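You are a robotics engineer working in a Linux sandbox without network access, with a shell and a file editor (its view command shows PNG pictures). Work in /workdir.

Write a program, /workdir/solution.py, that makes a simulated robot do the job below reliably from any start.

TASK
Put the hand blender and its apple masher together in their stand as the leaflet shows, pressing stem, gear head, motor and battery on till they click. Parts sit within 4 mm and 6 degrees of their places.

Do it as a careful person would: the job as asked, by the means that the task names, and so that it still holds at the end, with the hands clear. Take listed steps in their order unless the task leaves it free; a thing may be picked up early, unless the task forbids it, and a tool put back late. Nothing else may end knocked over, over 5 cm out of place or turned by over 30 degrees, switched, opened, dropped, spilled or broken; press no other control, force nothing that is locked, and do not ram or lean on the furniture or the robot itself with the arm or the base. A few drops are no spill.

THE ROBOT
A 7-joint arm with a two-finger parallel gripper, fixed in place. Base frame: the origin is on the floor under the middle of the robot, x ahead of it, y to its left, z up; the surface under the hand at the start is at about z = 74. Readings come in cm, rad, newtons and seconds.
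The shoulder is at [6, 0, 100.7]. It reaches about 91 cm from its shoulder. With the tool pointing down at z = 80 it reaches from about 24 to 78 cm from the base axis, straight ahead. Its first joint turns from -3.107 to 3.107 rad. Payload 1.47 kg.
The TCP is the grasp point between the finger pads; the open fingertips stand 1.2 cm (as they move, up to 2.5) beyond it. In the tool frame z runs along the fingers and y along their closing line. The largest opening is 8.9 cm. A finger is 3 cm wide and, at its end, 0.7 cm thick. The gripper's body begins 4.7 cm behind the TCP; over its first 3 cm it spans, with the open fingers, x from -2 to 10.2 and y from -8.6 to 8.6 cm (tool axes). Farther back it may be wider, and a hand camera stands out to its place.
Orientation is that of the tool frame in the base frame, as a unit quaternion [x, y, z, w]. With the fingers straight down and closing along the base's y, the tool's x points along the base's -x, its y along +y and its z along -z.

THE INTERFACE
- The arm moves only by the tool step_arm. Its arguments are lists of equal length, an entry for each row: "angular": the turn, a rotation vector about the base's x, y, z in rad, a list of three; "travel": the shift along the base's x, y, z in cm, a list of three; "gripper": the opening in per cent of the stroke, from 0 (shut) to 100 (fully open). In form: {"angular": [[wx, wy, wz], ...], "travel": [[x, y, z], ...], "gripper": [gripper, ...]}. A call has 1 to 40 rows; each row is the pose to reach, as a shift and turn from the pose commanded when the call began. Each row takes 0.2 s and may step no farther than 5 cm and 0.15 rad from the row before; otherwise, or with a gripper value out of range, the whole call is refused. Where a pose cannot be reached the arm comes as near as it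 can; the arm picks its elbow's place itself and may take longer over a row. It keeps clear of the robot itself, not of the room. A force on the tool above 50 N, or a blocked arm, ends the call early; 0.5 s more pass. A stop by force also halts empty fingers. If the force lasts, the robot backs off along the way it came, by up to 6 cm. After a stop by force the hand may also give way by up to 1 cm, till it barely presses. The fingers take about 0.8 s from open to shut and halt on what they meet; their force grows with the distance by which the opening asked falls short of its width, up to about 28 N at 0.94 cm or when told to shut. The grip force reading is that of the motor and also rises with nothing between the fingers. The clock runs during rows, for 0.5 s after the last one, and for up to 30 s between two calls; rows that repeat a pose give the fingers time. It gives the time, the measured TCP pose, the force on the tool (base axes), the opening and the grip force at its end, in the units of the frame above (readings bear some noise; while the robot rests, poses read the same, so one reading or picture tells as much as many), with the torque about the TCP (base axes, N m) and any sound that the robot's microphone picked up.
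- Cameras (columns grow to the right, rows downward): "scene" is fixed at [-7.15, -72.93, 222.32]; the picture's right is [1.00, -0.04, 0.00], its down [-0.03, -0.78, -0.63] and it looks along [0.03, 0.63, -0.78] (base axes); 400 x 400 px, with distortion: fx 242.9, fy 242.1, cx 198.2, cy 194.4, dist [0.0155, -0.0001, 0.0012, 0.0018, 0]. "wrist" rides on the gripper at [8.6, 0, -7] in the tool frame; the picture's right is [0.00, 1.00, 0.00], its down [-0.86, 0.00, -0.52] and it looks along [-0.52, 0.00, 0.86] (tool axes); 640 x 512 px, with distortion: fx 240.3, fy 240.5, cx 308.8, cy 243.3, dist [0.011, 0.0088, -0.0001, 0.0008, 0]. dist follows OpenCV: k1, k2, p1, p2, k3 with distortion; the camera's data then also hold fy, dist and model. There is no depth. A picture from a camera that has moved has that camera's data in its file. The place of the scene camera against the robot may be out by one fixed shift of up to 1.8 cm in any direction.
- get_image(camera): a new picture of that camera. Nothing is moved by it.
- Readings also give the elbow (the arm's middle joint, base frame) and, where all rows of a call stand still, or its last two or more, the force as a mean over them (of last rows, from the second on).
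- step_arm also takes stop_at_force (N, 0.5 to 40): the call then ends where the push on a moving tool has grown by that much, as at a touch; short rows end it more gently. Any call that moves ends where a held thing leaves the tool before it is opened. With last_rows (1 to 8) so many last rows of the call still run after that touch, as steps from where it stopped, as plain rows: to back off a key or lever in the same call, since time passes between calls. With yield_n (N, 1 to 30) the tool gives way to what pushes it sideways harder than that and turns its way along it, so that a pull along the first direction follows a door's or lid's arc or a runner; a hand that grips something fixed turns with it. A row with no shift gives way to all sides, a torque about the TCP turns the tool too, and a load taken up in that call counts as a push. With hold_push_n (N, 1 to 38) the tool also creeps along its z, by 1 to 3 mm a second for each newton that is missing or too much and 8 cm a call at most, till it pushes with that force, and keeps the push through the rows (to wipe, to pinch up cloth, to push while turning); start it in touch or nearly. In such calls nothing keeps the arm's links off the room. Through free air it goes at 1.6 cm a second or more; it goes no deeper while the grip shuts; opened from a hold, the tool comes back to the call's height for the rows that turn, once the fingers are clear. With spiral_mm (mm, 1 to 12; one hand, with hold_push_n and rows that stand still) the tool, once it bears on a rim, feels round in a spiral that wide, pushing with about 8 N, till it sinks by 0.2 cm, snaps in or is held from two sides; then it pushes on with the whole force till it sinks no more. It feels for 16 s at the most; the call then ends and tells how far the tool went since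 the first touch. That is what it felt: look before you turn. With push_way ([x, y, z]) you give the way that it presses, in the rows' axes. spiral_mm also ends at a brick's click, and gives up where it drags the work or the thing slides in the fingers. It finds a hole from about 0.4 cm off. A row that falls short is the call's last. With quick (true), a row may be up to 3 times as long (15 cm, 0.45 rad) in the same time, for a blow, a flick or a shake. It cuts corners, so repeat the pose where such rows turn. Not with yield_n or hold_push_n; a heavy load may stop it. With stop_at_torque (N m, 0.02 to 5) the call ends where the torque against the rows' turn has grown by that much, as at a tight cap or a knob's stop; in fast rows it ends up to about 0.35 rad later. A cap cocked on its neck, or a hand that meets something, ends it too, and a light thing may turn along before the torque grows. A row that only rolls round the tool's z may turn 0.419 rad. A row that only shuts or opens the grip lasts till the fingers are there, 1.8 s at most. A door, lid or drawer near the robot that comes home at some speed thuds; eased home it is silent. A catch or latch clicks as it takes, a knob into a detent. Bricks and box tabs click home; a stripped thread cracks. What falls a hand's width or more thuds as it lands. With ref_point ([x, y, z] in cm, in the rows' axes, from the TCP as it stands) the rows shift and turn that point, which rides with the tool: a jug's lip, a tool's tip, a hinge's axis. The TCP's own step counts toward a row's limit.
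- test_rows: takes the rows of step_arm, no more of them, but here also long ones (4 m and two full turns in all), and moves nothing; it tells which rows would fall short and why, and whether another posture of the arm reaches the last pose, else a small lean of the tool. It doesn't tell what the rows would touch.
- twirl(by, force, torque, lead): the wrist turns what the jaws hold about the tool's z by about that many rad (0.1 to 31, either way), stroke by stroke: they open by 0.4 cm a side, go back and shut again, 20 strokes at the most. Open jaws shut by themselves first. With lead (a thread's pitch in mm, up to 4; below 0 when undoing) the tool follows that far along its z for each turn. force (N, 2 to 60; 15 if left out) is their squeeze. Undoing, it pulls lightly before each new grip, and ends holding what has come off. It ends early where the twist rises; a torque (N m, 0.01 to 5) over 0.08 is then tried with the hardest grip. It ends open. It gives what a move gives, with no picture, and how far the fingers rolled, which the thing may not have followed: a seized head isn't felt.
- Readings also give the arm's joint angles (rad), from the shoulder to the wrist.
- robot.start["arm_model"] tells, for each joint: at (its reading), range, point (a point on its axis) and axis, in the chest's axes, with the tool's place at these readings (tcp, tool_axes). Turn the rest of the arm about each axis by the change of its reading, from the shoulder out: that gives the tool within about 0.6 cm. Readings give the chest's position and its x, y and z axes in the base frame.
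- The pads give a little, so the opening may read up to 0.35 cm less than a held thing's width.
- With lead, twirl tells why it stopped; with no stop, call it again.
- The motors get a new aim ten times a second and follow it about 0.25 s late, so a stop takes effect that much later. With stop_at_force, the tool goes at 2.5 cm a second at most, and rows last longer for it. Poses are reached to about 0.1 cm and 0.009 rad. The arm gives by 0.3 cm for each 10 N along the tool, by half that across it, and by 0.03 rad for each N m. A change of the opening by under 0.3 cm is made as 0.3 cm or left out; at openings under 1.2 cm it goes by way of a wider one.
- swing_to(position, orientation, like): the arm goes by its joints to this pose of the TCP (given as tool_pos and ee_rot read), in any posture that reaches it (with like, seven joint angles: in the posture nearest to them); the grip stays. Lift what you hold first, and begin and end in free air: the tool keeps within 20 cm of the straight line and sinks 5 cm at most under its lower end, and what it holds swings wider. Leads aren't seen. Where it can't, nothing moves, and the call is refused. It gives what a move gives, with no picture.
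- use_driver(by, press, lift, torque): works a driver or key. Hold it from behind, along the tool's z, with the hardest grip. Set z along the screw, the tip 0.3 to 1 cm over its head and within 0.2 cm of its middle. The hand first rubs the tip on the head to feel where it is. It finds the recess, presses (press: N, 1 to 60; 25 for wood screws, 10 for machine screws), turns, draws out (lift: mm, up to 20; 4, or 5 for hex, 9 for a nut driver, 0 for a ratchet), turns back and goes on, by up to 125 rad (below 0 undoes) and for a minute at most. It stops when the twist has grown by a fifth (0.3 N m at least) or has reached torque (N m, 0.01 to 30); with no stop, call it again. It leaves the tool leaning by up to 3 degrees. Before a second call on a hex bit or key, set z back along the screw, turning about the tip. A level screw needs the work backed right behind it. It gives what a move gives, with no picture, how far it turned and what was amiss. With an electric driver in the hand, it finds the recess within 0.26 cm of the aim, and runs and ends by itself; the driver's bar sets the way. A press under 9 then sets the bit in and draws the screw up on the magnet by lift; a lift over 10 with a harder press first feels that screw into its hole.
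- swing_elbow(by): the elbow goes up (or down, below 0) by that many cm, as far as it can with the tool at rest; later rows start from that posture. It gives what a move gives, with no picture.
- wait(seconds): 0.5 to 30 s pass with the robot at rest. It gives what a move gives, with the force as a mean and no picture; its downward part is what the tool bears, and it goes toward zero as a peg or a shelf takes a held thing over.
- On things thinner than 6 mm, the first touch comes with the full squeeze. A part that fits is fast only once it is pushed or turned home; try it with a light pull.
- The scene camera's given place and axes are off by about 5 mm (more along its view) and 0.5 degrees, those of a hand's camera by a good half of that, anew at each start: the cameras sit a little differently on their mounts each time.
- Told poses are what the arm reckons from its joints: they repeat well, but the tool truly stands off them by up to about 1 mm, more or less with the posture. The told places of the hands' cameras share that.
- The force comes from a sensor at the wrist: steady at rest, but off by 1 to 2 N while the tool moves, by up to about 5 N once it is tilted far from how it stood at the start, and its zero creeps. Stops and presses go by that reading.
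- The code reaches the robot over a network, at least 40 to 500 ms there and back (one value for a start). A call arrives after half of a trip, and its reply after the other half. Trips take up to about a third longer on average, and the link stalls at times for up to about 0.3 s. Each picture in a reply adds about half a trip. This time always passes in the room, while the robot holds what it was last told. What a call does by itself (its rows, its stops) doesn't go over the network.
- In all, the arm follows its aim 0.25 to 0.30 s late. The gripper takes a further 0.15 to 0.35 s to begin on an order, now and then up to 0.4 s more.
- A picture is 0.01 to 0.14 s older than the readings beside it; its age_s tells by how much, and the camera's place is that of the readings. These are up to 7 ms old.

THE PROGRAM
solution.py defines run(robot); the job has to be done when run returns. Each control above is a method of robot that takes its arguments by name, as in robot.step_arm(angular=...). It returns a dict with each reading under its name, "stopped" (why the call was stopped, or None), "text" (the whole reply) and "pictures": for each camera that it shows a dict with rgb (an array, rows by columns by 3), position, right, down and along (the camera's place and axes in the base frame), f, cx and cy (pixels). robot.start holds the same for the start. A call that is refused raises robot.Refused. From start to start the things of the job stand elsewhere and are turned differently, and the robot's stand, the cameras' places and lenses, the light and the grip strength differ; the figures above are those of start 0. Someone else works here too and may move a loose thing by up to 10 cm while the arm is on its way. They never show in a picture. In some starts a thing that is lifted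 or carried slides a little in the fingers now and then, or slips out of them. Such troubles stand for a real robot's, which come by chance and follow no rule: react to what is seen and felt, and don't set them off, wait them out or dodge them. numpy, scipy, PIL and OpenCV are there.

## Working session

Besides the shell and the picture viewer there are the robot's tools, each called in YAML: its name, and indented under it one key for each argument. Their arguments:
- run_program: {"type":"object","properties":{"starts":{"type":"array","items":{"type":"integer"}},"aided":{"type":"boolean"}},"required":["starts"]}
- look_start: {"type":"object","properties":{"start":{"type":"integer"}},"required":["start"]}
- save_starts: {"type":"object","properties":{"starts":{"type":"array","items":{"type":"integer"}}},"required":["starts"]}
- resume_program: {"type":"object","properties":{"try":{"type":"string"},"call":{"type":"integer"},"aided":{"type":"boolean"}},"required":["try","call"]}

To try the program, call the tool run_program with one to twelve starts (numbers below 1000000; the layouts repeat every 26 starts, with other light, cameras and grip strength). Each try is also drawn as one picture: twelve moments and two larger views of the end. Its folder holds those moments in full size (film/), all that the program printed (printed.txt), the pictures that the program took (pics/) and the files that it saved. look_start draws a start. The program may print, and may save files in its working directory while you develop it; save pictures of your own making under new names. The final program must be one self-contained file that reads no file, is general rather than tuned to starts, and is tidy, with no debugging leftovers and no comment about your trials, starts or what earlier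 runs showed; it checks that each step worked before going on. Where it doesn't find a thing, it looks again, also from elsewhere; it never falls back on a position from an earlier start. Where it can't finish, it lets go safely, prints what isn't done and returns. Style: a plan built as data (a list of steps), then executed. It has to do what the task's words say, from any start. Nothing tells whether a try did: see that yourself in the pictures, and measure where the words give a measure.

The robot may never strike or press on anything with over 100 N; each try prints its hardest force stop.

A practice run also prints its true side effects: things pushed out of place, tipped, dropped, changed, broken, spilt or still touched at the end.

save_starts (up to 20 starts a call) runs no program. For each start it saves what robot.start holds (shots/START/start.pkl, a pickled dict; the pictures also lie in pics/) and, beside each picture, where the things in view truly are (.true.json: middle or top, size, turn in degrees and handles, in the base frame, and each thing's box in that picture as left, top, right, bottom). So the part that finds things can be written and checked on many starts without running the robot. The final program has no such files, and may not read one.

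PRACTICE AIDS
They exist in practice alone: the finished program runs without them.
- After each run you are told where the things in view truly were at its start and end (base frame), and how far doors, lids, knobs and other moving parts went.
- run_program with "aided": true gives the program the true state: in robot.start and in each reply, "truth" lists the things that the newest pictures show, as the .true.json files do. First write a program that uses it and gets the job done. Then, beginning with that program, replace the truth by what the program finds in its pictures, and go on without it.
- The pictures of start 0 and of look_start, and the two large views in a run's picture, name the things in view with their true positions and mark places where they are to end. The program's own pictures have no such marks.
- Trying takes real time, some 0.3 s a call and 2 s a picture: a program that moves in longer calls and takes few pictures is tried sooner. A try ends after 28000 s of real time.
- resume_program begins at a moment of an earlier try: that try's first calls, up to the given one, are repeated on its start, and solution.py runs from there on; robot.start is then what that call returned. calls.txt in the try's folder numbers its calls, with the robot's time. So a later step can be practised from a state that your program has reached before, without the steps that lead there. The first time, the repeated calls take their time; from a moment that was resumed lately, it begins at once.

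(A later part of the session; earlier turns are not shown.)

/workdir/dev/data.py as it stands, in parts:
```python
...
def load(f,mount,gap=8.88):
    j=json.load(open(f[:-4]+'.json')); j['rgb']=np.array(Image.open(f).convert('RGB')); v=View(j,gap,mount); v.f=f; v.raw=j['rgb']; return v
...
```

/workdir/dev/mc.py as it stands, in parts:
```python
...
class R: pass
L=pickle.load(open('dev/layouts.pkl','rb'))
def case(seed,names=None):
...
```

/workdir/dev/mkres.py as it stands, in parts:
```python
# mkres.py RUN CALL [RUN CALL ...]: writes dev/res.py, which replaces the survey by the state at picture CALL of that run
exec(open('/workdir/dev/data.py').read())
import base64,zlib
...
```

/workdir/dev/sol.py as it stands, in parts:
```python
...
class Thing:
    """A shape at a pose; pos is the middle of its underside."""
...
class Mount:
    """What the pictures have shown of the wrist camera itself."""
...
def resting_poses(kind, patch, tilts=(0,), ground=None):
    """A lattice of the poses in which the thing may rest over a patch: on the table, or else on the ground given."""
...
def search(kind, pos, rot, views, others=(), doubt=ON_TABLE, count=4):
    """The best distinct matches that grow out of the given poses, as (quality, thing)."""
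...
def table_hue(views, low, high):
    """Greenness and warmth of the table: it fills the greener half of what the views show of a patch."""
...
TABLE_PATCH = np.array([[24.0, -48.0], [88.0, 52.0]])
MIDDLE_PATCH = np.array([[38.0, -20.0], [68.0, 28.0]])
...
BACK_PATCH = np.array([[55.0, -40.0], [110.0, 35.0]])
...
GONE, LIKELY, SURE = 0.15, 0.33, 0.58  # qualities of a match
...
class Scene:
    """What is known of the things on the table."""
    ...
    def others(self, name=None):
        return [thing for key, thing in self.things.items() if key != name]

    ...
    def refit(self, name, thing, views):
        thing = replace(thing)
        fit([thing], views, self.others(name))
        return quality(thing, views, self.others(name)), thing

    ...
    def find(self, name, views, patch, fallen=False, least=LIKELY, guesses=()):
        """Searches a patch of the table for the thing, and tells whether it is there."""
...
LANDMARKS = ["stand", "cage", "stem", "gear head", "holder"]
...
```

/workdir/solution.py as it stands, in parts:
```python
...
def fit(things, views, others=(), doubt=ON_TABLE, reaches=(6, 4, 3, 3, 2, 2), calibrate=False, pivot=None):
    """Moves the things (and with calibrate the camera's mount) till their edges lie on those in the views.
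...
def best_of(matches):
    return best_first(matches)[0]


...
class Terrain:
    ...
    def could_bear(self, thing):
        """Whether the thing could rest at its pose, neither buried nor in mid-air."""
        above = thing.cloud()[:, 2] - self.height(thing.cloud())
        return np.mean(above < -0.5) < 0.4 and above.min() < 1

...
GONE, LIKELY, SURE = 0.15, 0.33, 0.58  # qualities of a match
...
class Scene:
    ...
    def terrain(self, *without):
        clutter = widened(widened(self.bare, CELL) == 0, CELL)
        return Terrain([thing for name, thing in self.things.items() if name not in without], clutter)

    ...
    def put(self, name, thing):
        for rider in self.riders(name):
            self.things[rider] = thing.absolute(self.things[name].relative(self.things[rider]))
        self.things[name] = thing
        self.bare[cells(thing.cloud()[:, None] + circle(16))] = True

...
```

View /tmp/foot136.png

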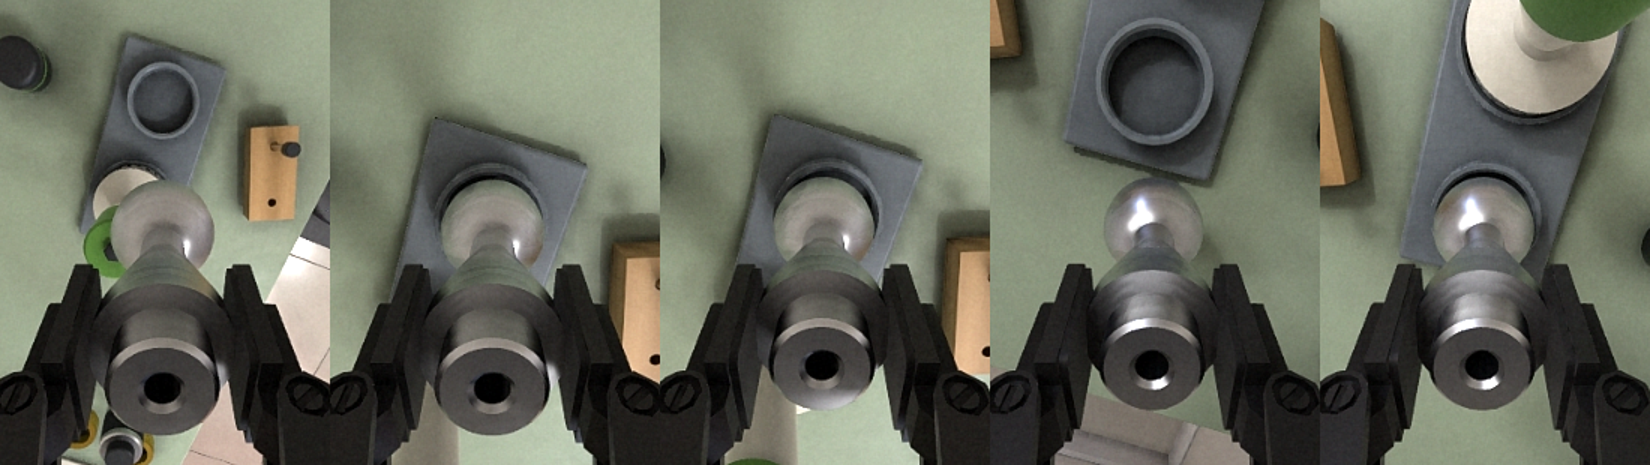

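run_program:
  starts: [142,143,144,145,146,147,148,149,150,151,152,153]

```text
start 142: the program ran to its end; ended at 425 s after 171 calls; force stops 0; side effects: none; picture: runs/035_start142/film.png
truly, at the start (base frame, cm): blender stand middle [59.9, 5.2, 75.9], turned -98.0 degrees; mashing cage middle [55.2, -18.2, 75.8], turned 16.0 degrees; mashing paddle middle [62.6, 28.8, 75.7], turned 14.0 degrees; drive rod middle [40.0, -2.6, 78.7], turned 102.0 degrees; blending foot middle [45.7, 30.5, 81.0], turned -52.0 degrees; drive rod middle [41.2, -8.5, 78.7], turned 102.0 degrees; masher stem middle [68.8, -23.5, 79.6], turned 160.0 degrees; gear head middle [42.4, 8.7, 76.6], turned -157.0 degrees; motor unit middle [40.2, 18.0, 80.0], turned -105.0 degrees; battery pack middle [45.5, -18.3, 76.3], turned -96.0 degrees; rod holder middle [40.6, -5.5, 75.6], turned -78.0 degrees; screw band middle [50.5, 43.3, 75.0], turned 90.0 degrees; screw band middle [41.8, 43.9, 75.0], turned 90.0 degrees; screw band middle [59.2, 43.9, 75.0], turned 90.0 degrees
truly, at the end (base frame, cm): blender stand middle [59.9, 5.2, 75.9], turned -98.0 degrees; blending foot middle [59.0, -0.6, 82.4], turned -51.0 degrees; masher stem middle [60.8, 10.3, 84.1], turned 170.0 degrees; gear head middle [60.8, 10.3, 90.7], turned -154.0 degrees; motor unit middle [59.0, -0.6, 93.9], turned -96.0 degrees; battery pack middle [59.0, -0.6, 101.1], turned -103.0 degrees; rod holder middle [40.6, -5.5, 75.6], turned -78.0 degrees
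The blender and the masher are assembled.

start 143: the program ran to its end; ended at 461 s after 193 calls; force stops 0; side effects: none; picture: runs/035_start143/film.png
truly, at the start (base frame, cm): blender stand middle [54.1, -2.4, 75.9], turned 175.0 degrees; mashing cage middle [36.9, -19.6, 75.8], turned -91.0 degrees; mashing paddle middle [37.4, 13.2, 75.7], turned -72.0 degrees; drive rod middle [33.9, -3.6, 78.7], turned 87.0 degrees; blending foot middle [61.4, 9.7, 81.0], turned 72.0 degrees; drive rod middle [33.5, -9.6, 78.7], turned 87.0 degrees; masher stem middle [59.4, -29.3, 79.6], turned -22.0 degrees; gear head middle [51.4, 24.1, 76.6], turned 12.0 degrees; motor unit middle [64.1, 24.7, 80.0], turned -115.0 degrees; battery pack middle [48.3, -31.4, 76.3], turned -69.0 degrees; rod holder middle [33.7, -6.6, 75.6], turned -93.0 degrees; leaflet middle [81.5, -0.2, 87.3], turned -95.0 degrees; screw band middle [45.5, 33.3, 75.0], turned 90.0 degrees; screw band middle [36.8, 33.9, 75.0], turned 90.0 degrees; screw band middle [54.2, 33.9, 75.0], turned 90.0 degrees
truly, at the end (base frame, cm): blender stand middle [54.1, -2.4, 75.9], turned 175.0 degrees; mashing cage middle [59.5, -2.8, 77.2], turned -97.0 degrees; blending foot middle [48.5, -1.9, 82.4], turned 100.0 degrees; masher stem middle [59.5, -2.8, 84.1], turned -26.0 degrees; gear head middle [59.5, -2.8, 90.7], turned 14.0 degrees; motor unit middle [48.5, -1.9, 93.9], turned 176.0 degrees; battery pack middle [48.5, -1.9, 101.1], turned -67.0 degrees; rod holder middle [33.7, -6.6, 75.6], turned -93.0 degrees
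cage: the hand cannot get at it
cage: the hand cannot get at it
The blender and the masher are assembled.

start 144: the program ran to its end; ended at 580 s after 235 calls; force stops 0; side effects: none; picture: runs/035_start144/film.png
truly, at the start (base frame, cm): blender stand middle [49.1, 5.1, 75.9], turned -159.0 degrees; mashing cage middle [49.1, -11.7, 75.8], turned 21.0 degrees; mashing paddle middle [30.4, 14.6, 75.7], turned 121.0 degrees; drive rod middle [30.1, -3.8, 78.7], turned 110.0 degrees; blending foot middle [47.1, 22.2, 81.0], turned 43.0 degrees; drive rod middle [32.2, -9.4, 78.7], turned 110.0 degrees; masher stem middle [52.8, -23.4, 79.6], turned 168.0 degrees; gear head middle [42.8, 30.4, 76.6], turned 174.0 degrees; motor unit middle [61.2, 19.7, 80.0], turned 76.0 degrees; battery pack middle [33.8, -20.8, 76.3], turned 91.0 degrees; rod holder middle [31.1, -6.6, 75.6], turned -70.0 degrees
truly, at the end (base frame, cm): blender stand middle [49.1, 5.1, 75.9], turned -159.0 degrees; mashing cage middle [54.1, 7.0, 77.2], turned -30.0 degrees; blending foot middle [43.7, 3.1, 82.4], turned -68.0 degrees; masher stem middle [54.1, 7.0, 84.1], turned 174.0 degrees; gear head middle [54.1, 7.0, 90.7], turned 6.0 degrees; motor unit middle [43.7, 3.1, 93.9], turned -156.0 degrees; battery pack middle [43.7, 3.1, 101.1], turned 78.0 degrees; rod holder middle [31.1, -6.6, 75.6], turned -70.0 degrees
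gear head: it slipped out of the fingers
gear head: the fingers touched something on their way down
battery: it has moved
battery: it has moved
The blender and the masher are assembled.

start 145: the program ran to its end; ended at 366 s after 167 calls; force stops 0; side effects: none; picture: runs/035_start145/film.png
truly, at the start (base frame, cm): blender stand middle [56.1, -0.9, 75.9], turned -153.0 degrees; mashing cage middle [50.6, -23.3, 75.8], turned 163.0 degrees; mashing paddle middle [48.1, 22.4, 75.7], turned 22.0 degrees; drive rod middle [38.2, 1.6, 78.7], turned 69.0 degrees; blending foot middle [61.8, 27.9, 81.0], turned -157.0 degrees; drive rod middle [36.1, -4.0, 78.7], turned 69.0 degrees; masher stem middle [63.1, -24.1, 79.6], turned 158.0 degrees; gear head middle [58.1, 18.5, 76.6], turned 120.0 degrees; motor unit middle [38.0, 16.7, 80.0], turned -168.0 degrees; battery pack middle [41.0, -23.5, 76.3], turned -173.0 degrees; rod holder middle [37.2, -1.2, 75.6], turned -111.0 degrees
truly, at the end (base frame, cm): blender stand middle [56.1, -0.9, 75.9], turned -153.0 degrees; mashing cage middle [60.9, 1.3, 77.2], turned -172.0 degrees; blending foot middle [51.0, -3.7, 82.4], turned 176.0 degrees; masher stem middle [60.9, 1.3, 84.1], turned 164.0 degrees; gear head middle [60.9, 1.3, 90.7], turned 119.0 degrees; motor unit middle [51.0, -3.7, 93.9], turned -154.0 degrees; battery pack middle [51.0, -3.7, 101.1], turned -180.0 degrees; rod holder middle [37.2, -1.2, 75.6], turned -111.0 degrees
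The blender and the masher are assembled.

start 146: the program ran to its end; ended at 375 s after 163 calls; force stops 0; side effects: none; picture: runs/035_start146/film.png
truly, at the start (base frame, cm): blender stand middle [55.8, 6.2, 75.9], turned -52.0 degrees; mashing cage middle [43.4, -11.6, 75.8], turned 87.0 degrees; mashing paddle middle [38.3, 15.1, 75.7], turned -21.0 degrees; drive rod middle [35.1, 1.5, 78.7], turned 86.0 degrees; blending foot middle [59.9, 24.0, 81.0], turned -31.0 degrees; drive rod middle [34.7, -4.5, 78.7], turned 86.0 degrees; masher stem middle [62.1, -17.6, 79.6], turned -106.0 degrees; gear head middle [57.9, 33.8, 76.6], turned 123.0 degrees; motor unit middle [35.5, 25.7, 80.0], turned 31.0 degrees; battery pack middle [40.3, -21.5, 76.3], turned -71.0 degrees; rod holder middle [34.9, -1.5, 75.6], turned -94.0 degrees
truly, at the end (base frame, cm): blender stand middle [55.8, 6.2, 75.9], turned -52.0 degrees; mashing cage middle [52.7, 10.4, 77.2], turned 105.0 degrees; blending foot middle [59.3, 1.6, 82.4], turned -51.0 degrees; masher stem middle [52.7, 10.4, 84.1], turned -100.0 degrees; gear head middle [52.7, 10.4, 90.7], turned 130.0 degrees; motor unit middle [59.3, 1.6, 93.9], turned -45.0 degrees; battery pack middle [59.3, 1.6, 101.1], turned -62.0 degrees; rod holder middle [34.9, -1.5, 75.6], turned -93.0 degrees
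The blender and the masher are assembled.

start 147: the program ran to its end; ended at 412 s after 169 calls; force stops 0; side effects: none; picture: runs/035_start147/film.png
truly, at the start (base frame, cm): blender stand middle [44.2, -12.7, 75.9], turned -100.0 degrees; mashing cage middle [44.0, 8.9, 75.8], turned -94.0 degrees; mashing paddle middle [36.0, 20.5, 75.7], turned -49.0 degrees; drive rod middle [32.5, -9.8, 78.7], turned 86.0 degrees; blending foot middle [46.3, 22.5, 81.0], turned -91.0 degrees; drive rod middle [32.2, -15.8, 78.7], turned 86.0 degrees; masher stem middle [46.4, -31.4, 79.6], turned 115.0 degrees; gear head middle [57.0, 7.7, 76.6], turned 152.0 degrees; motor unit middle [57.2, -2.2, 80.0], turned -76.0 degrees; battery pack middle [56.2, -12.3, 76.3], turned -115.0 degrees; rod holder middle [32.4, -12.8, 75.6], turned -94.0 degrees; leaflet middle [74.1, -8.1, 87.3], turned -84.0 degrees
truly, at the end (base frame, cm): blender stand middle [44.2, -12.7, 75.9], turned -100.0 degrees; mashing cage middle [45.2, -7.6, 77.2], turned -87.0 degrees; blending foot middle [43.2, -18.6, 82.4], turned -172.0 degrees; masher stem middle [45.2, -7.6, 84.1], turned 118.0 degrees; gear head middle [45.2, -7.6, 90.7], turned 150.0 degrees; motor unit middle [43.2, -18.6, 93.9], turned -97.0 degrees; battery pack middle [43.2, -18.6, 101.1], turned -119.0 degrees; rod holder middle [32.3, -12.8, 75.6], turned -94.0 degrees
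cage: it has moved
cage: it has moved
The blender and the masher are assembled.

start 148: the program ran to its end; ended at 506 s after 211 calls; force stops 0; side effects: none; picture: runs/035_start148/film.png
truly, at the start (base frame, cm): blender stand middle [73.6, 20.7, 75.9], turned 113.0 degrees; mashing cage middle [62.9, -6.6, 75.8], turned 110.0 degrees; mashing paddle middle [58.7, 16.9, 75.7], turned -67.0 degrees; drive rod middle [52.2, 8.7, 78.7], turned 89.0 degrees; blending foot middle [51.4, 36.0, 81.0], turned -131.0 degrees; drive rod middle [52.0, 2.7, 78.7], turned 89.0 degrees; masher stem middle [77.7, -7.2, 79.6], turned -169.0 degrees; gear head middle [63.0, 40.2, 76.6], turned 90.0 degrees; motor unit middle [52.2, 27.3, 80.0], turned -86.0 degrees; battery pack middle [51.2, -15.7, 76.3], turned -15.0 degrees; screw band middle [51.8, 48.9, 75.0], turned 90.0 degrees; rod holder middle [52.1, 5.7, 75.6], turned -91.0 degrees; screw band middle [60.5, 48.3, 75.0], turned 90.0 degrees; glass lid middle [54.1, 58.3, 75.4], turned 90.0 degrees; screw band middle [69.2, 48.9, 75.0], turned 90.0 degrees; glass lid middle [61.9, 58.3, 75.4], turned 90.0 degrees
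truly, at the end (base frame, cm): blender stand middle [73.6, 20.7, 75.9], turned 113.0 degrees; mashing cage middle [75.7, 15.9, 77.2], turned 89.0 degrees; blending foot middle [71.2, 26.0, 82.4], turned -103.0 degrees; masher stem middle [75.7, 15.9, 84.1], turned -179.0 degrees; gear head middle [75.7, 15.9, 90.7], turned 37.0 degrees; motor unit middle [71.2, 26.0, 93.9], turned 113.0 degrees; battery pack middle [71.2, 26.0, 101.1], turned 126.0 degrees; rod holder middle [52.3, 5.8, 75.6], turned -90.0 degrees
second rod: it slipped out of the fingers
second rod: the hand cannot get at it
battery: it slipped out of the fingers
The blender and the masher are assembled.

start 149: the program ran to its end; ended at 379 s after 171 calls; force stops 0; side effects: none; picture: runs/035_start149/film.png
truly, at the start (base frame, cm): blender stand middle [49.7, 7.3, 75.9], turned -82.0 degrees; mashing cage middle [46.4, -19.3, 75.8], turned 168.0 degrees; mashing paddle middle [60.6, 34.5, 75.7], turned 156.0 degrees; drive rod middle [34.9, 8.3, 78.7], turned 115.0 degrees; blending foot middle [62.5, 22.4, 81.0], turned 173.0 degrees; drive rod middle [37.4, 2.9, 78.7], turned 115.0 degrees; masher stem middle [59.9, -17.0, 79.6], turned -85.0 degrees; gear head middle [53.3, 24.1, 76.6], turned 33.0 degrees; motor unit middle [39.5, 28.1, 80.0], turned 131.0 degrees; battery pack middle [35.2, -12.2, 76.3], turned -126.0 degrees; rod holder middle [36.1, 5.6, 75.6], turned -65.0 degrees; screw band middle [36.8, 43.9, 75.0], turned 90.0 degrees; screw band middle [45.5, 43.3, 75.0], turned 90.0 degrees
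truly, at the end (base frame, cm): blender stand middle [49.7, 7.3, 75.9], turned -82.0 degrees; mashing cage middle [49.1, 12.5, 77.2], turned -179.0 degrees; blending foot middle [50.6, 1.5, 82.4], turned 99.0 degrees; masher stem middle [49.1, 12.5, 84.1], turned -82.0 degrees; gear head middle [49.1, 12.5, 90.7], turned -4.0 degrees; motor unit middle [50.6, 1.5, 93.9], turned -84.0 degrees; battery pack middle [50.6, 1.5, 101.1], turned -118.0 degrees; rod holder middle [36.1, 5.6, 75.6], turned -65.0 degrees
battery: it has moved
battery: it has moved
The blender and the masher are assembled.

start 150: the program ran to its end; ended at 414 s after 177 calls; force stops 0; side effects: none; picture: runs/035_start150/film.png
truly, at the start (base frame, cm): blender stand middle [65.2, -0.4, 75.9], turned -90.0 degrees; mashing cage middle [49.7, -8.2, 75.8], turned 84.0 degrees; mashing paddle middle [42.5, 3.5, 75.7], turned 132.0 degrees; drive rod middle [53.1, 7.2, 78.7], turned 91.0 degrees; blending foot middle [71.7, 28.2, 81.0], turned -172.0 degrees; drive rod middle [53.2, 1.2, 78.7], turned 91.0 degrees; masher stem middle [70.9, -23.1, 79.6], turned 179.0 degrees; gear head middle [68.5, 19.5, 76.6], turned -13.0 degrees; motor unit middle [51.5, 21.9, 80.0], turned -158.0 degrees; battery pack middle [40.4, -15.9, 76.3], turned 56.0 degrees; rod holder middle [53.2, 4.2, 75.6], turned -89.0 degrees; screw band middle [46.8, 38.9, 75.0], turned 90.0 degrees; screw band middle [55.5, 38.3, 75.0], turned 90.0 degrees
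truly, at the end (base frame, cm): blender stand middle [65.2, -0.4, 75.9], turned -90.0 degrees; mashing cage middle [65.4, 4.9, 77.2], turned 85.0 degrees; blending foot middle [65.2, -6.1, 82.4], turned 128.0 degrees; masher stem middle [65.4, 4.9, 84.1], turned -178.0 degrees; gear head middle [65.4, 4.9, 90.7], turned -4.0 degrees; motor unit middle [65.2, -6.1, 93.9], turned -91.0 degrees; battery pack middle [65.2, -6.1, 101.1], turned 62.0 degrees; rod holder middle [53.1, 4.2, 75.6], turned -89.0 degrees
paddle: it has moved
paddle: it has moved
The blender and the masher are assembled.

start 151: the program ran to its end; ended at 576 s after 212 calls; force stops 0; side effects: none; picture: runs/035_start151/film.png
truly, at the start (base frame, cm): blender stand middle [51.8, -10.3, 75.9], turned -97.0 degrees; mashing cage middle [39.6, -30.2, 75.8], turned 170.0 degrees; mashing paddle middle [38.4, -4.2, 75.7], turned 92.0 degrees; drive rod middle [40.1, -11.5, 78.7], turned 60.0 degrees; blending foot middle [61.0, 12.9, 81.0], turned -79.0 degrees; drive rod middle [37.1, -16.7, 78.7], turned 60.0 degrees; masher stem middle [61.9, -29.2, 79.6], turned -11.0 degrees; gear head middle [65.1, -3.0, 76.6], turned -171.0 degrees; motor unit middle [52.1, 17.8, 80.0], turned -45.0 degrees; battery pack middle [64.2, -15.0, 76.3], turned 136.0 degrees; rod holder middle [38.6, -14.1, 75.6], turned -120.0 degrees; leaflet middle [81.3, -14.2, 87.3], turned -92.0 degrees
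truly, at the end (base frame, cm): blender stand middle [51.8, -10.3, 75.9], turned -97.0 degrees; mashing cage middle [52.6, -5.2, 77.2], turned 169.0 degrees; blending foot middle [51.1, -16.1, 82.4], turned -73.0 degrees; masher stem middle [52.6, -5.2, 84.1], turned -7.0 degrees; gear head middle [52.6, -5.2, 90.7], turned -169.0 degrees; motor unit middle [51.1, -16.1, 93.9], turned -97.0 degrees; battery pack middle [51.1, -16.1, 101.1], turned 141.0 degrees; rod holder middle [38.6, -14.1, 75.6], turned -120.0 degrees
motor: it slipped out of the fingers
The blender and the masher are assembled.

start 152: the program ran to its end; ended at 438 s after 190 calls; force stops 0; side effects: none; picture: runs/035_start152/film.png
truly, at the start (base frame, cm): blender stand middle [48.1, -0.1, 75.9], turned -8.0 degrees; mashing cage middle [62.4, -33.5, 75.8], turned 138.0 degrees; mashing paddle middle [58.4, 15.1, 75.7], turned 84.0 degrees; blending foot middle [47.2, 17.6, 81.0], turned -178.0 degrees; masher stem middle [50.6, -22.9, 79.6], turned 4.0 degrees; gear head middle [38.1, 14.0, 76.6], turned -146.0 degrees; motor unit middle [30.8, 0.8, 80.0], turned 59.0 degrees; battery pack middle [38.6, -25.1, 76.3], turned 84.0 degrees; screw band middle [40.5, 33.3, 75.0], turned 90.0 degrees; screw band middle [49.2, 33.9, 75.0], turned 90.0 degrees; screw band middle [31.8, 33.9, 75.0], turned 90.0 degrees; screw band middle [57.9, 33.3, 75.0], turned 90.0 degrees; glass lid middle [41.9, 43.3, 75.4], turned 90.0 degrees; glass lid middle [49.7, 43.3, 75.4], turned 90.0 degrees; lid board middle [45.8, 43.3, 74.4], turned 90.0 degrees; glass lid middle [34.1, 43.3, 75.4], turned 90.0 degrees
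truly, at the end (base frame, cm): blender stand middle [48.1, -0.2, 75.9], turned -8.0 degrees; mashing cage middle [43.1, 0.6, 77.2], turned 177.0 degrees; blending foot middle [53.8, -0.9, 82.4], turned 176.0 degrees; masher stem middle [43.1, 0.6, 84.1], turned 6.0 degrees; gear head middle [43.1, 0.6, 90.7], turned 139.0 degrees; motor unit middle [53.8, -0.9, 93.9], turned -14.0 degrees; battery pack middle [53.8, -0.9, 101.1], turned 95.0 degrees; rod holder middle [32.3, -9.7, 75.6], turned -90.0 degrees
motor: it slipped out of the fingers
The blender and the masher are assembled.

start 153: the program ran to its end; ended at 453 s after 188 calls; force stops 0; side effects: none; picture: runs/035_start153/film.png
truly, at the start (base frame, cm): blender stand middle [63.7, -13.2, 75.9], turned -94.0 degrees; mashing cage middle [51.1, -36.0, 75.8], turned -72.0 degrees; mashing paddle middle [75.8, -10.7, 75.7], turned 6.0 degrees; drive rod middle [48.9, -12.1, 78.7], turned 71.0 degrees; blending foot middle [68.5, 11.7, 81.0], turned 28.0 degrees; drive rod middle [46.9, -17.8, 78.7], turned 71.0 degrees; masher stem middle [80.0, -36.3, 79.6], turned -132.0 degrees; gear head middle [50.6, -2.0, 76.6], turned 154.0 degrees; motor unit middle [58.9, 5.7, 80.0], turned 163.0 degrees; battery pack middle [49.0, -26.3, 76.3], turned -107.0 degrees; rod holder middle [47.9, -14.9, 75.6], turned -109.0 degrees
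truly, at the end (base frame, cm): blender stand middle [63.7, -13.2, 75.9], turned -94.0 degrees; mashing cage middle [64.2, -8.0, 77.2], turned -78.0 degrees; blending foot middle [63.4, -19.0, 82.4], turned -28.0 degrees; masher stem middle [64.2, -8.0, 84.1], turned -180.0 degrees; gear head middle [64.2, -8.0, 90.7], turned 149.0 degrees; motor unit middle [63.4, -19.0, 93.9], turned -96.0 degrees; battery pack middle [63.4, -19.0, 101.1], turned -98.0 degrees; rod holder middle [47.9, -14.9, 75.6], turned -110.0 degrees
foot: it slipped out of the fingers
The blender and the masher are assembled.
```

```bash
cd /workdir && cat > dev/pics.py <<'EOF'
import glob,sys,numpy as np,cv2
from PIL import Image
d,a,b,out=sys.argv[1],int(sys.argv[2]),int(sys.argv[3]),sys.argv[4]
calls=[int(l.split()[0]) for l in open(d+'/calls.txt') if 'get_image' in l]
F=sorted(glob.glob(d+'/pics/*wrist.png'),key=lambda f:int(f.split('/')[-1].split('_')[0]))[1:]
ims=[]
for n,f in zip(calls,F):
    if a<=n<=b:
        im=cv2.resize(np.clip(np.array(Image.open(f).convert('RGB'))[:400,70:550]*1.5,0,255).astype('uint8'),(300,250),interpolation=cv2.INTER_AREA); cv2.putText(im,str(n),(3,16),0,.6,(255,0,0),2); ims.append(im)
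ims+=[ims[0]*0]*(-len(ims)%5)
Image.fromarray(np.vstack([np.hstack(ims[i:i+5]) for i in range(0,len(ims),5)])).save(out)
EOF
python3 dev/pics.py runs/035_start143 1 56 /tmp/p143.png; python3 dev/pics.py runs/035_start148 112 160 /tmp/p148.png
```

```text
(no output)
```

View /tmp/p143.png

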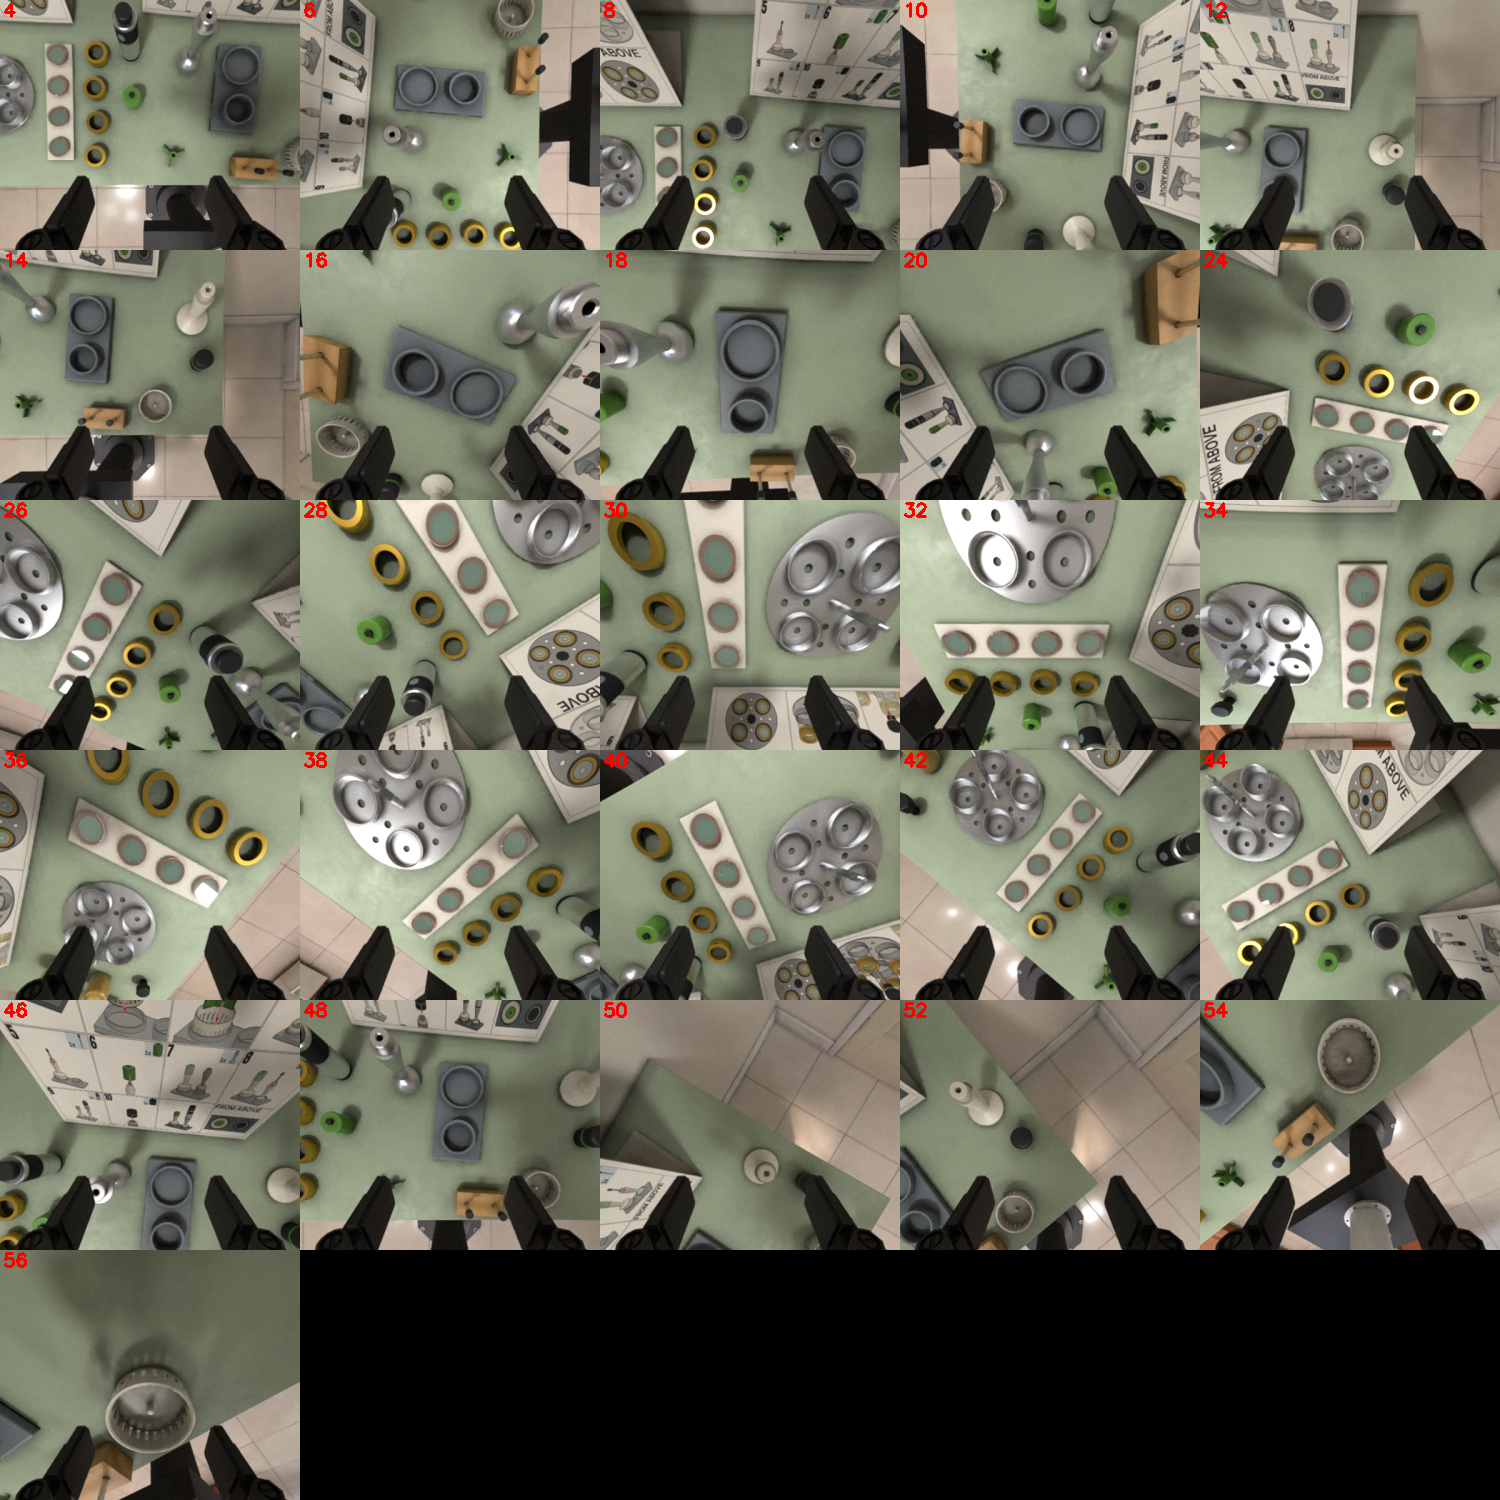

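View /tmp/p148.png

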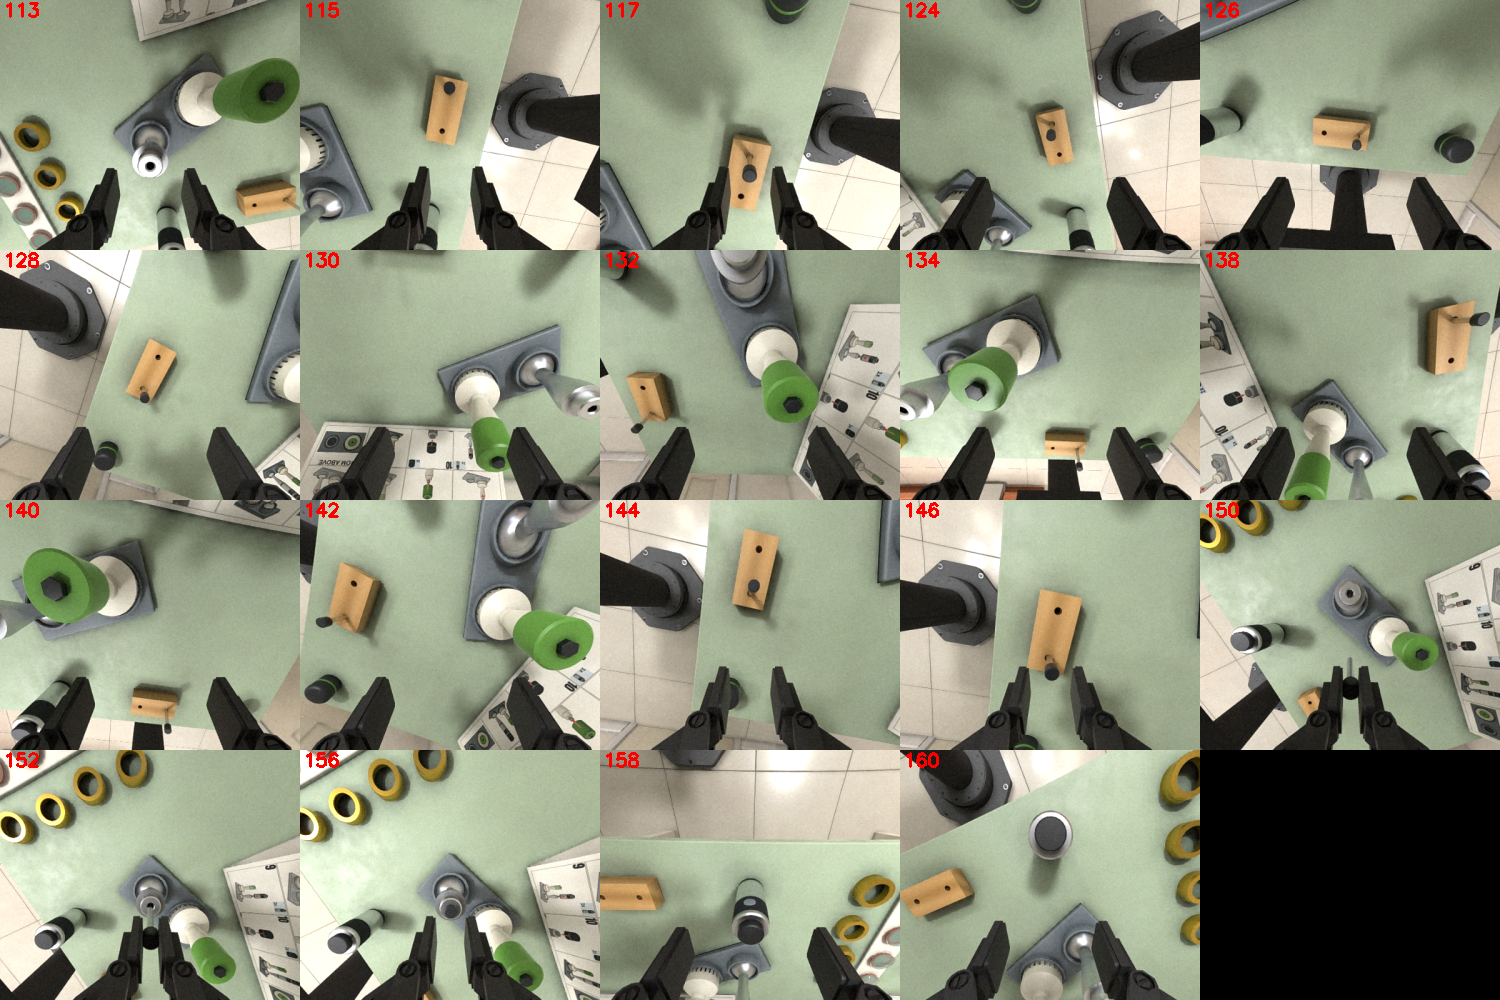

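```bash
cd /workdir && cat src/c_search.py; grep -n "^def quality" -B32 -A16 src/b_vision.py
```

```text
# ---------------------------------------------------------------- search

def middle_of(kind):
    cloud = surface_of(kind)[0]
    return np.r_[cloud[:, :2].mean(0), (cloud[:, 2].min() + cloud[:, 2].max()) / 2]


def thin(items, count):
    return items[np.linspace(0, len(items) - 1, count).astype(int)]


@lru_cache(None)
def template(kind, way):
    """What a shape shows from one way: points within it and their colours, points around it, and edges."""
    thing, way = Thing(kind, np.zeros(3)), unit(np.array(way, float))
    eye = middle_of(kind) + 35 * way
    points, colours = (thin(a, 1201) for a in surface_of(kind))
    seen = (colours != "any") & ~thing.hides(points, eye)
    if seen.any():
        points, colours = points[seen], colours[seen]
    cells = np.round((points - np.outer(points @ way, way)) / 0.5)
    chosen = thin(np.unique(cells, axis=0, return_index=True)[1], 24)
    edges, tangents = thing.edges(eye)
    aside = 0.8 * unit(np.cross(tangents, way))
    around = np.vstack([edges + aside, edges - aside])
    around = around[~thing.hides(2 * around - eye, eye)]
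    ahead = edges + 0.05 * tangents
    return points[chosen], colour_codes(colours[chosen]), thin(around, 16), thin(edges, 48), thin(ahead, 48)


def resemblance(kind, pos, rot, views, shape=True):
    """How much the views look as if such a thing stood at each of the poses; without shape, by colour alone."""
    total, weight = np.zeros(len(pos)), np.full(len(pos), 0.1 * len(views))
    grounds = colour_codes(["table", "slate"] if kind == "rod" else ["table"])  # a rod has room to lie on the stand
    for view in views:
        ways = np.round(3 * unit(np.einsum("ni,nij->nj", view.eye - pos, rot) - middle_of(kind))).astype(int)
        _, first, which = np.unique(ways @ [1, 8, 64], return_index=True, return_inverse=True)
        inner, codes, around, edges, ahead = map(np.array, zip(*(template(kind, tuple(w)) for w in ways[first])))
        axes, origin = rot.transpose(0, 2, 1) @ view.axes, ((pos - view.eye) @ view.axes)[:, None]

        def pixels(points):
            return view.lens(points[which] @ axes + origin)

        def mean(maps, where, layer):
            row, column = view.index(where)
            seen = view.clear[row, column]
            return (maps[row, column, layer] * seen).sum(1, float) / (seen.sum(1) + 1), seen.mean(1)

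        score, seen = mean(view.likeness, pixels(inner), codes[which])
        if shape:
            where = pixels(edges)
            direction = np.round(azimuth(pixels(ahead) - where) / np.pi * DIRECTIONS).astype(int) % DIRECTIONS
            ground = sum(mean(view.likeness, pixels(around), code)[0] for code in grounds)
            score *= mean(view.edginess, where, direction)[0] * (0.3 + 0.7 * ground.clip(0, 1))
        total += score * seen ** 2
        weight += seen ** 2
    return total / weight


def quality(thing, views, others=()):
    """How sure the views make it that the thing is at its pose, from 0 to 1."""
    points, colours = (thin(a, 601) for a in surface_of(thing.kind))
    points, codes = thing.world(points[colours != "any"]), colour_codes(colours[colours != "any"])
    likeness = [[0]]
    for view in views:
        seen = view.sees(points, [thing, *others])
        likeness.append(view.likeness[(*view.index(view.project(points[seen])), codes[seen])])
    return agreement(thing, views, others) * np.sqrt(np.concatenate(likeness).mean())


def colour_codes(colours):
    return np.array([list(COLOURS).index(colour) if colour in COLOURS else 0 for colour in colours])


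def grid(low, high, step):
    x, y = np.meshgrid(spread(low[0], high[0], step), spread(low[1], high[1], step), indexing="ij")
    return np.stack([x, y, np.full_like(x, TABLE)], -1)


def resting_poses(kind, patch, tilts=(0,), ground=None):
    """A lattice of the poses in which the thing may rest over a patch: on the table, or else on the ground given."""
    cloud, middle = surface_of(kind)[0], middle_of(kind)
    spots = grid(*patch, np.clip(np.ptp(cloud[:, 1]) / 5, 0.6, 3)).reshape(-1, 3)
    if ground:
        spots[:, 2] = ground(spots)
    pos, rots = [], []
    for tilt in tilts:
        for yaw in YAWS.get(kind, [0]) if tilt in (0, 180) else range(0, 360, 15):
            rot = about_z(yaw * DEG) @ about_y(-tilt * DEG)
            pos.append(spots - np.r_[(rot @ middle)[:2], (cloud @ rot[2]).min() if tilt else 0])
            rots.append(np.tile(rot, (len(spots), 1, 1)))
    return np.vstack(pos), np.vstack(rots)


def tumbled_poses(kind, centre):
    """A lattice of poses, turned every way, that have the thing's middle close to centre."""
    angles = np.array([(yaw, tilt, spin - yaw) for tilt in range(0, 181, 15) for spin in YAWS.get(kind, [0])[::2]
                       for yaw in np.linspace(0, 360, int(1 + 23 * np.sin(tilt * DEG)), endpoint=False)]) * DEG
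    rots = Rotation.from_euler("ZYZ", angles).as_matrix()
    centres = centre + np.array(list(product(spread(-1.5, 1.5, 0.75), repeat=3)))
    return (centres[:, None] - rots @ middle_of(kind)).reshape(-1, 3), np.tile(rots, (len(centres), 1, 1))


YAWS = {"stand": range(0, 360, 15), "holder": range(0, 180, 15), "paddle": range(0, 120, 15),
        "leaflet": range(-20, 21, 10)}


def best_first(matches):
    return sorted(matches, key=itemgetter(0), reverse=True)


def best_of(matches):
    return best_first(matches)[0]


def search(kind, pos, rot, views, others=(), doubt=ON_TABLE, count=4):
    """The best distinct matches that grow out of the given poses, as (quality, thing)."""
    middle, size = middle_of(kind), np.ptp(surface_of(kind)[0], axis=0).max()
    colouring = [resemblance(kind, pos[i:i + 9000], rot[i:i + 9000], views, False) for i in range(0, len(pos), 9000)]
    likely = np.argsort(-np.concatenate(colouring))[:max(5000, len(pos) // 8)]
    pos, rot = pos[likely], rot[likely]

    def distinct(scores, number):
        marks = pos + rot @ (middle + size / 4 * (np.array([1, 0, 0]) if kind == "stand" else UP))
        chosen, left = [], np.argsort(-scores)
        while len(left) and len(chosen) < number:
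            chosen.append(left[0])
            left = left[np.linalg.norm(marks[left] - marks[left[0]], axis=1) > size / 5]
        return pos[chosen], rot[chosen]

    pos, rot = distinct(resemblance(kind, pos, rot, views), 4 * count)
    random, seeds, tries = np.random.default_rng(0), np.arange(len(pos)), 30
    for radius in np.geomspace(max(0.5, size / 20), 0.12, 6):
        change = random.normal(size=(len(pos), tries, 6)) * np.minimum(doubt, radius * np.repeat([1, 2 / size], 3))
        change[:, 0] = 0
        change = change.reshape(-1, 6)
        centres = np.repeat(pos + rot @ middle, tries, 0) + change[:, :3]
        rot = turn(change[:, 3:]) @ np.repeat(rot, tries, 0)
        pos = centres - rot @ middle
        scores = resemblance(kind, pos, rot, views)
        best = seeds * tries + scores.reshape(-1, tries).argmax(1)
        pos, rot, scores = pos[best], rot[best], scores[best]
    found = []
    for pose in zip(*distinct(scores, count)):
        thing = Thing(kind, *pose)
        fit([thing], views, others, doubt)
        found.append((quality(thing, views, others), thing))
    return found


def table_hue(views, low, high):
    """Greenness and warmth of the table: it fills the greener half of what the views show of a patch."""
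    tones = []
    for view in views:
        where = view.index(view.project(grid(low, high, 1)))
        tones.append(view.tones[where][view.clear[where]])
    tones = np.vstack(tones)
    return np.median(tones[tones[:, 1] > np.percentile(tones[:, 1], 80) - 0.03, 1:], 0)
```

```bash
cd /workdir && cat > dev/e14.py <<'EOF'
exec(open('/workdir/dev/data.py').read())
d=sys.argv[1]
F=sorted(glob.glob(d+'/pics/*wrist.png'),key=lambda f:int(f.split('/')[-1].split('_')[0]))[1:7]
m=Mount(); V=[load(f,m) for f in F]; m.table_hue=table_hue(V,*MIDDLE_PATCH); sc=Scene()
sc.find('leaflet',V,BACK_PATCH,least=GONE)
for n in LANDMARKS:
    for q,t in search(n,*resting_poses(n,TABLE_PATCH),V,sc.others(n)): print(n,'%.2f'%q,t.pos)
    sc.find(n,V,TABLE_PATCH)
q,t=sc.refit('cage',Thing('cage',np.array([36.9,-19.6,74.])),V); print('true',q,t.pos)
EOF
python3 dev/e14.py runs/035_start143
```

```text
stand 0.58 [54.42  -2.177 73.985]
stand 0.38 [54.3   -2.028 73.964]
stand 0.24 [60.412  2.458 74.01 ]
stand 0.30 [64.746 -3.302 73.992]
cage 0.55 [ 37.318 -19.429  74.006]
cage 0.34 [ 59.774 -29.224  73.975]
cage 0.41 [77.417 17.659 73.994]
cage 0.56 [88.518 52.865 73.975]
stem 0.71 [ 59.66  -29.061  73.983]
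stem 0.37 [ 37.157 -20.016  74.015]
stem 0.31 [77.547 19.223 74.016]
stem 0.29 [ 73.946 -17.577  73.991]
gear head 0.64 [51.679 24.18  74.011]
gear head 0.17 [37.642 12.665 73.998]
gear head 0.20 [ 48.624 -31.046  74.036]
gear head 0.13 [39.237 13.803 74.02 ]
holder 0.55 [34.057 -6.577 73.996]
holder 0.27 [ 33.864 -10.584  74.029]
holder 0.14 [36.736 -4.313 73.999]
holder 0.21 [34.291 -2.38  73.959]
true 0.5565310869433785 [ 37.303 -19.456  73.997]
```

```bash
cd /workdir && cp solution.py dev/snap/solution_24of24.py && cat > dev/e14.py <<'EOF'
import os; os.environ['OMP_NUM_THREADS']=os.environ['OPENBLAS_NUM_THREADS']='1'
exec(open('/workdir/dev/data.py').read()); cv2.setNumThreads(1)
from multiprocessing import Pool
L=pickle.load(open('dev/layouts.pkl','rb')); ALL=[*LANDMARKS,'motor','battery','paddle','foot']
def go(d):
    T=L[int(d.split('start')[1])%26][0]
    F=sorted(glob.glob(d+'/pics/*wrist.png'),key=lambda f:int(f.split('/')[-1].split('_')[0]))[1:7]
    m=Mount(); V=[load(f,m) for f in F]; m.table_hue=table_hue(V,*MIDDLE_PATCH); sc=Scene(); out=[]
    sc.find('leaflet',V,BACK_PATCH,least=GONE)
    for names in (LANDMARKS,ALL):
        for n in names:
            ter=sc.terrain(n); C=[c for c in search(n,*resting_poses(n,TABLE_PATCH),V,sc.others(n)) if ter.could_bear(c[1])]
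            tr=max([q for q,t in C if np.linalg.norm(t.pos-T[n][1])<2],default=0)
            fa=max([(q,tuple(t.pos[:2].round())) for q,t in C if np.linalg.norm(t.pos-T[n][1])>=2],default=(0,(0,0)))
            out.append((tr,fa[0],*fa[1]))
            if C and best_of(C)[0]>=LIKELY: sc.put(n,best_of(C)[1])
        if names is LANDMARKS: fit(sc.others(),V,calibrate=True)
    return out
D=sorted(sum((glob.glob(f'runs/{p}_*') for p in sys.argv[1:]),[]))
with Pool(2) as p: R=np.array(p.map(go,D,1))
pickle.dump((D,R),open('/tmp/e14.pkl','wb'))
for i,n in enumerate(LANDMARKS+ALL):
    mg=R[:,i,0]-R[:,i,1]; k=mg.argmin()
    print(('before ','after  ')[i>=5]+n.ljust(10),'true min %.2f med %.2f false max %.2f'%(R[:,i,0].min(),np.median(R[:,i,0]),R[:,i,1].max()),'margins',np.sort(mg)[:4].round(2),D[k][5:],R[k,i,2:])
EOF
time python3 dev/e14.py 026 028 034 035
```

```text
before stand      true min 0.43 med 0.65 false max 0.41 margins [0.19 0.2  0.22 0.22] 028_start134 [72. 26.]
before cage       true min 0.44 med 0.64 false max 0.58 margins [-0.    0.06  0.15  0.18] 035_start143 [89. 53.]
before stem       true min 0.43 med 0.69 false max 0.46 margins [0.06 0.11 0.14 0.18] 034_start139 [75. 43.]
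before gear head  true min 0.38 med 0.62 false max 0.26 margins [0.21 0.22 0.23 0.28] 034_start132 [ 37. -26.]
before holder     true min 0.40 med 0.55 false max 0.44 margins [0.12 0.13 0.16 0.17] 034_start131 [ 35. -17.]
after  stand      true min 0.71 med 0.78 false max 0.47 margins [0.31 0.32 0.34 0.34] 028_start134 [72. 26.]
after  cage       true min 0.49 med 0.70 false max 0.61 margins [-0.12  0.12  0.16  0.18] 034_start139 [88. 53.]
after  stem       true min 0.52 med 0.84 false max 0.44 margins [0.16 0.35 0.36 0.4 ] 034_start139 [74. 43.]
after  gear head  true min 0.67 med 0.78 false max 0.30 margins [0.42 0.44 0.44 0.47] 034_start131 [ 41. -34.]
after  holder     true min 0.61 med 0.74 false max 0.48 margins [0.25 0.26 0.27 0.28] 026_start100 [32. -7.]
after  motor      true min 0.59 med 0.68 false max 0.34 margins [0.3  0.31 0.33 0.36] 026_start96 [71. 25.]
after  battery    true min 0.55 med 0.64 false max 0.41 margins [0.21 0.22 0.22 0.23] 026_start100 [55. -1.]
after  paddle     true min 0.59 med 0.66 false max 0.00 margins [0.59 0.61 0.61 0.61] 034_start137 [0. 0.]
after  foot       true min 0.51 med 0.61 false max 0.44 margins [0.16 0.17 0.2  0.2 ] 034_start132 [53. 53.]
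real	7m18.273s
user	14m16.336s
sys	0m2.338s
```

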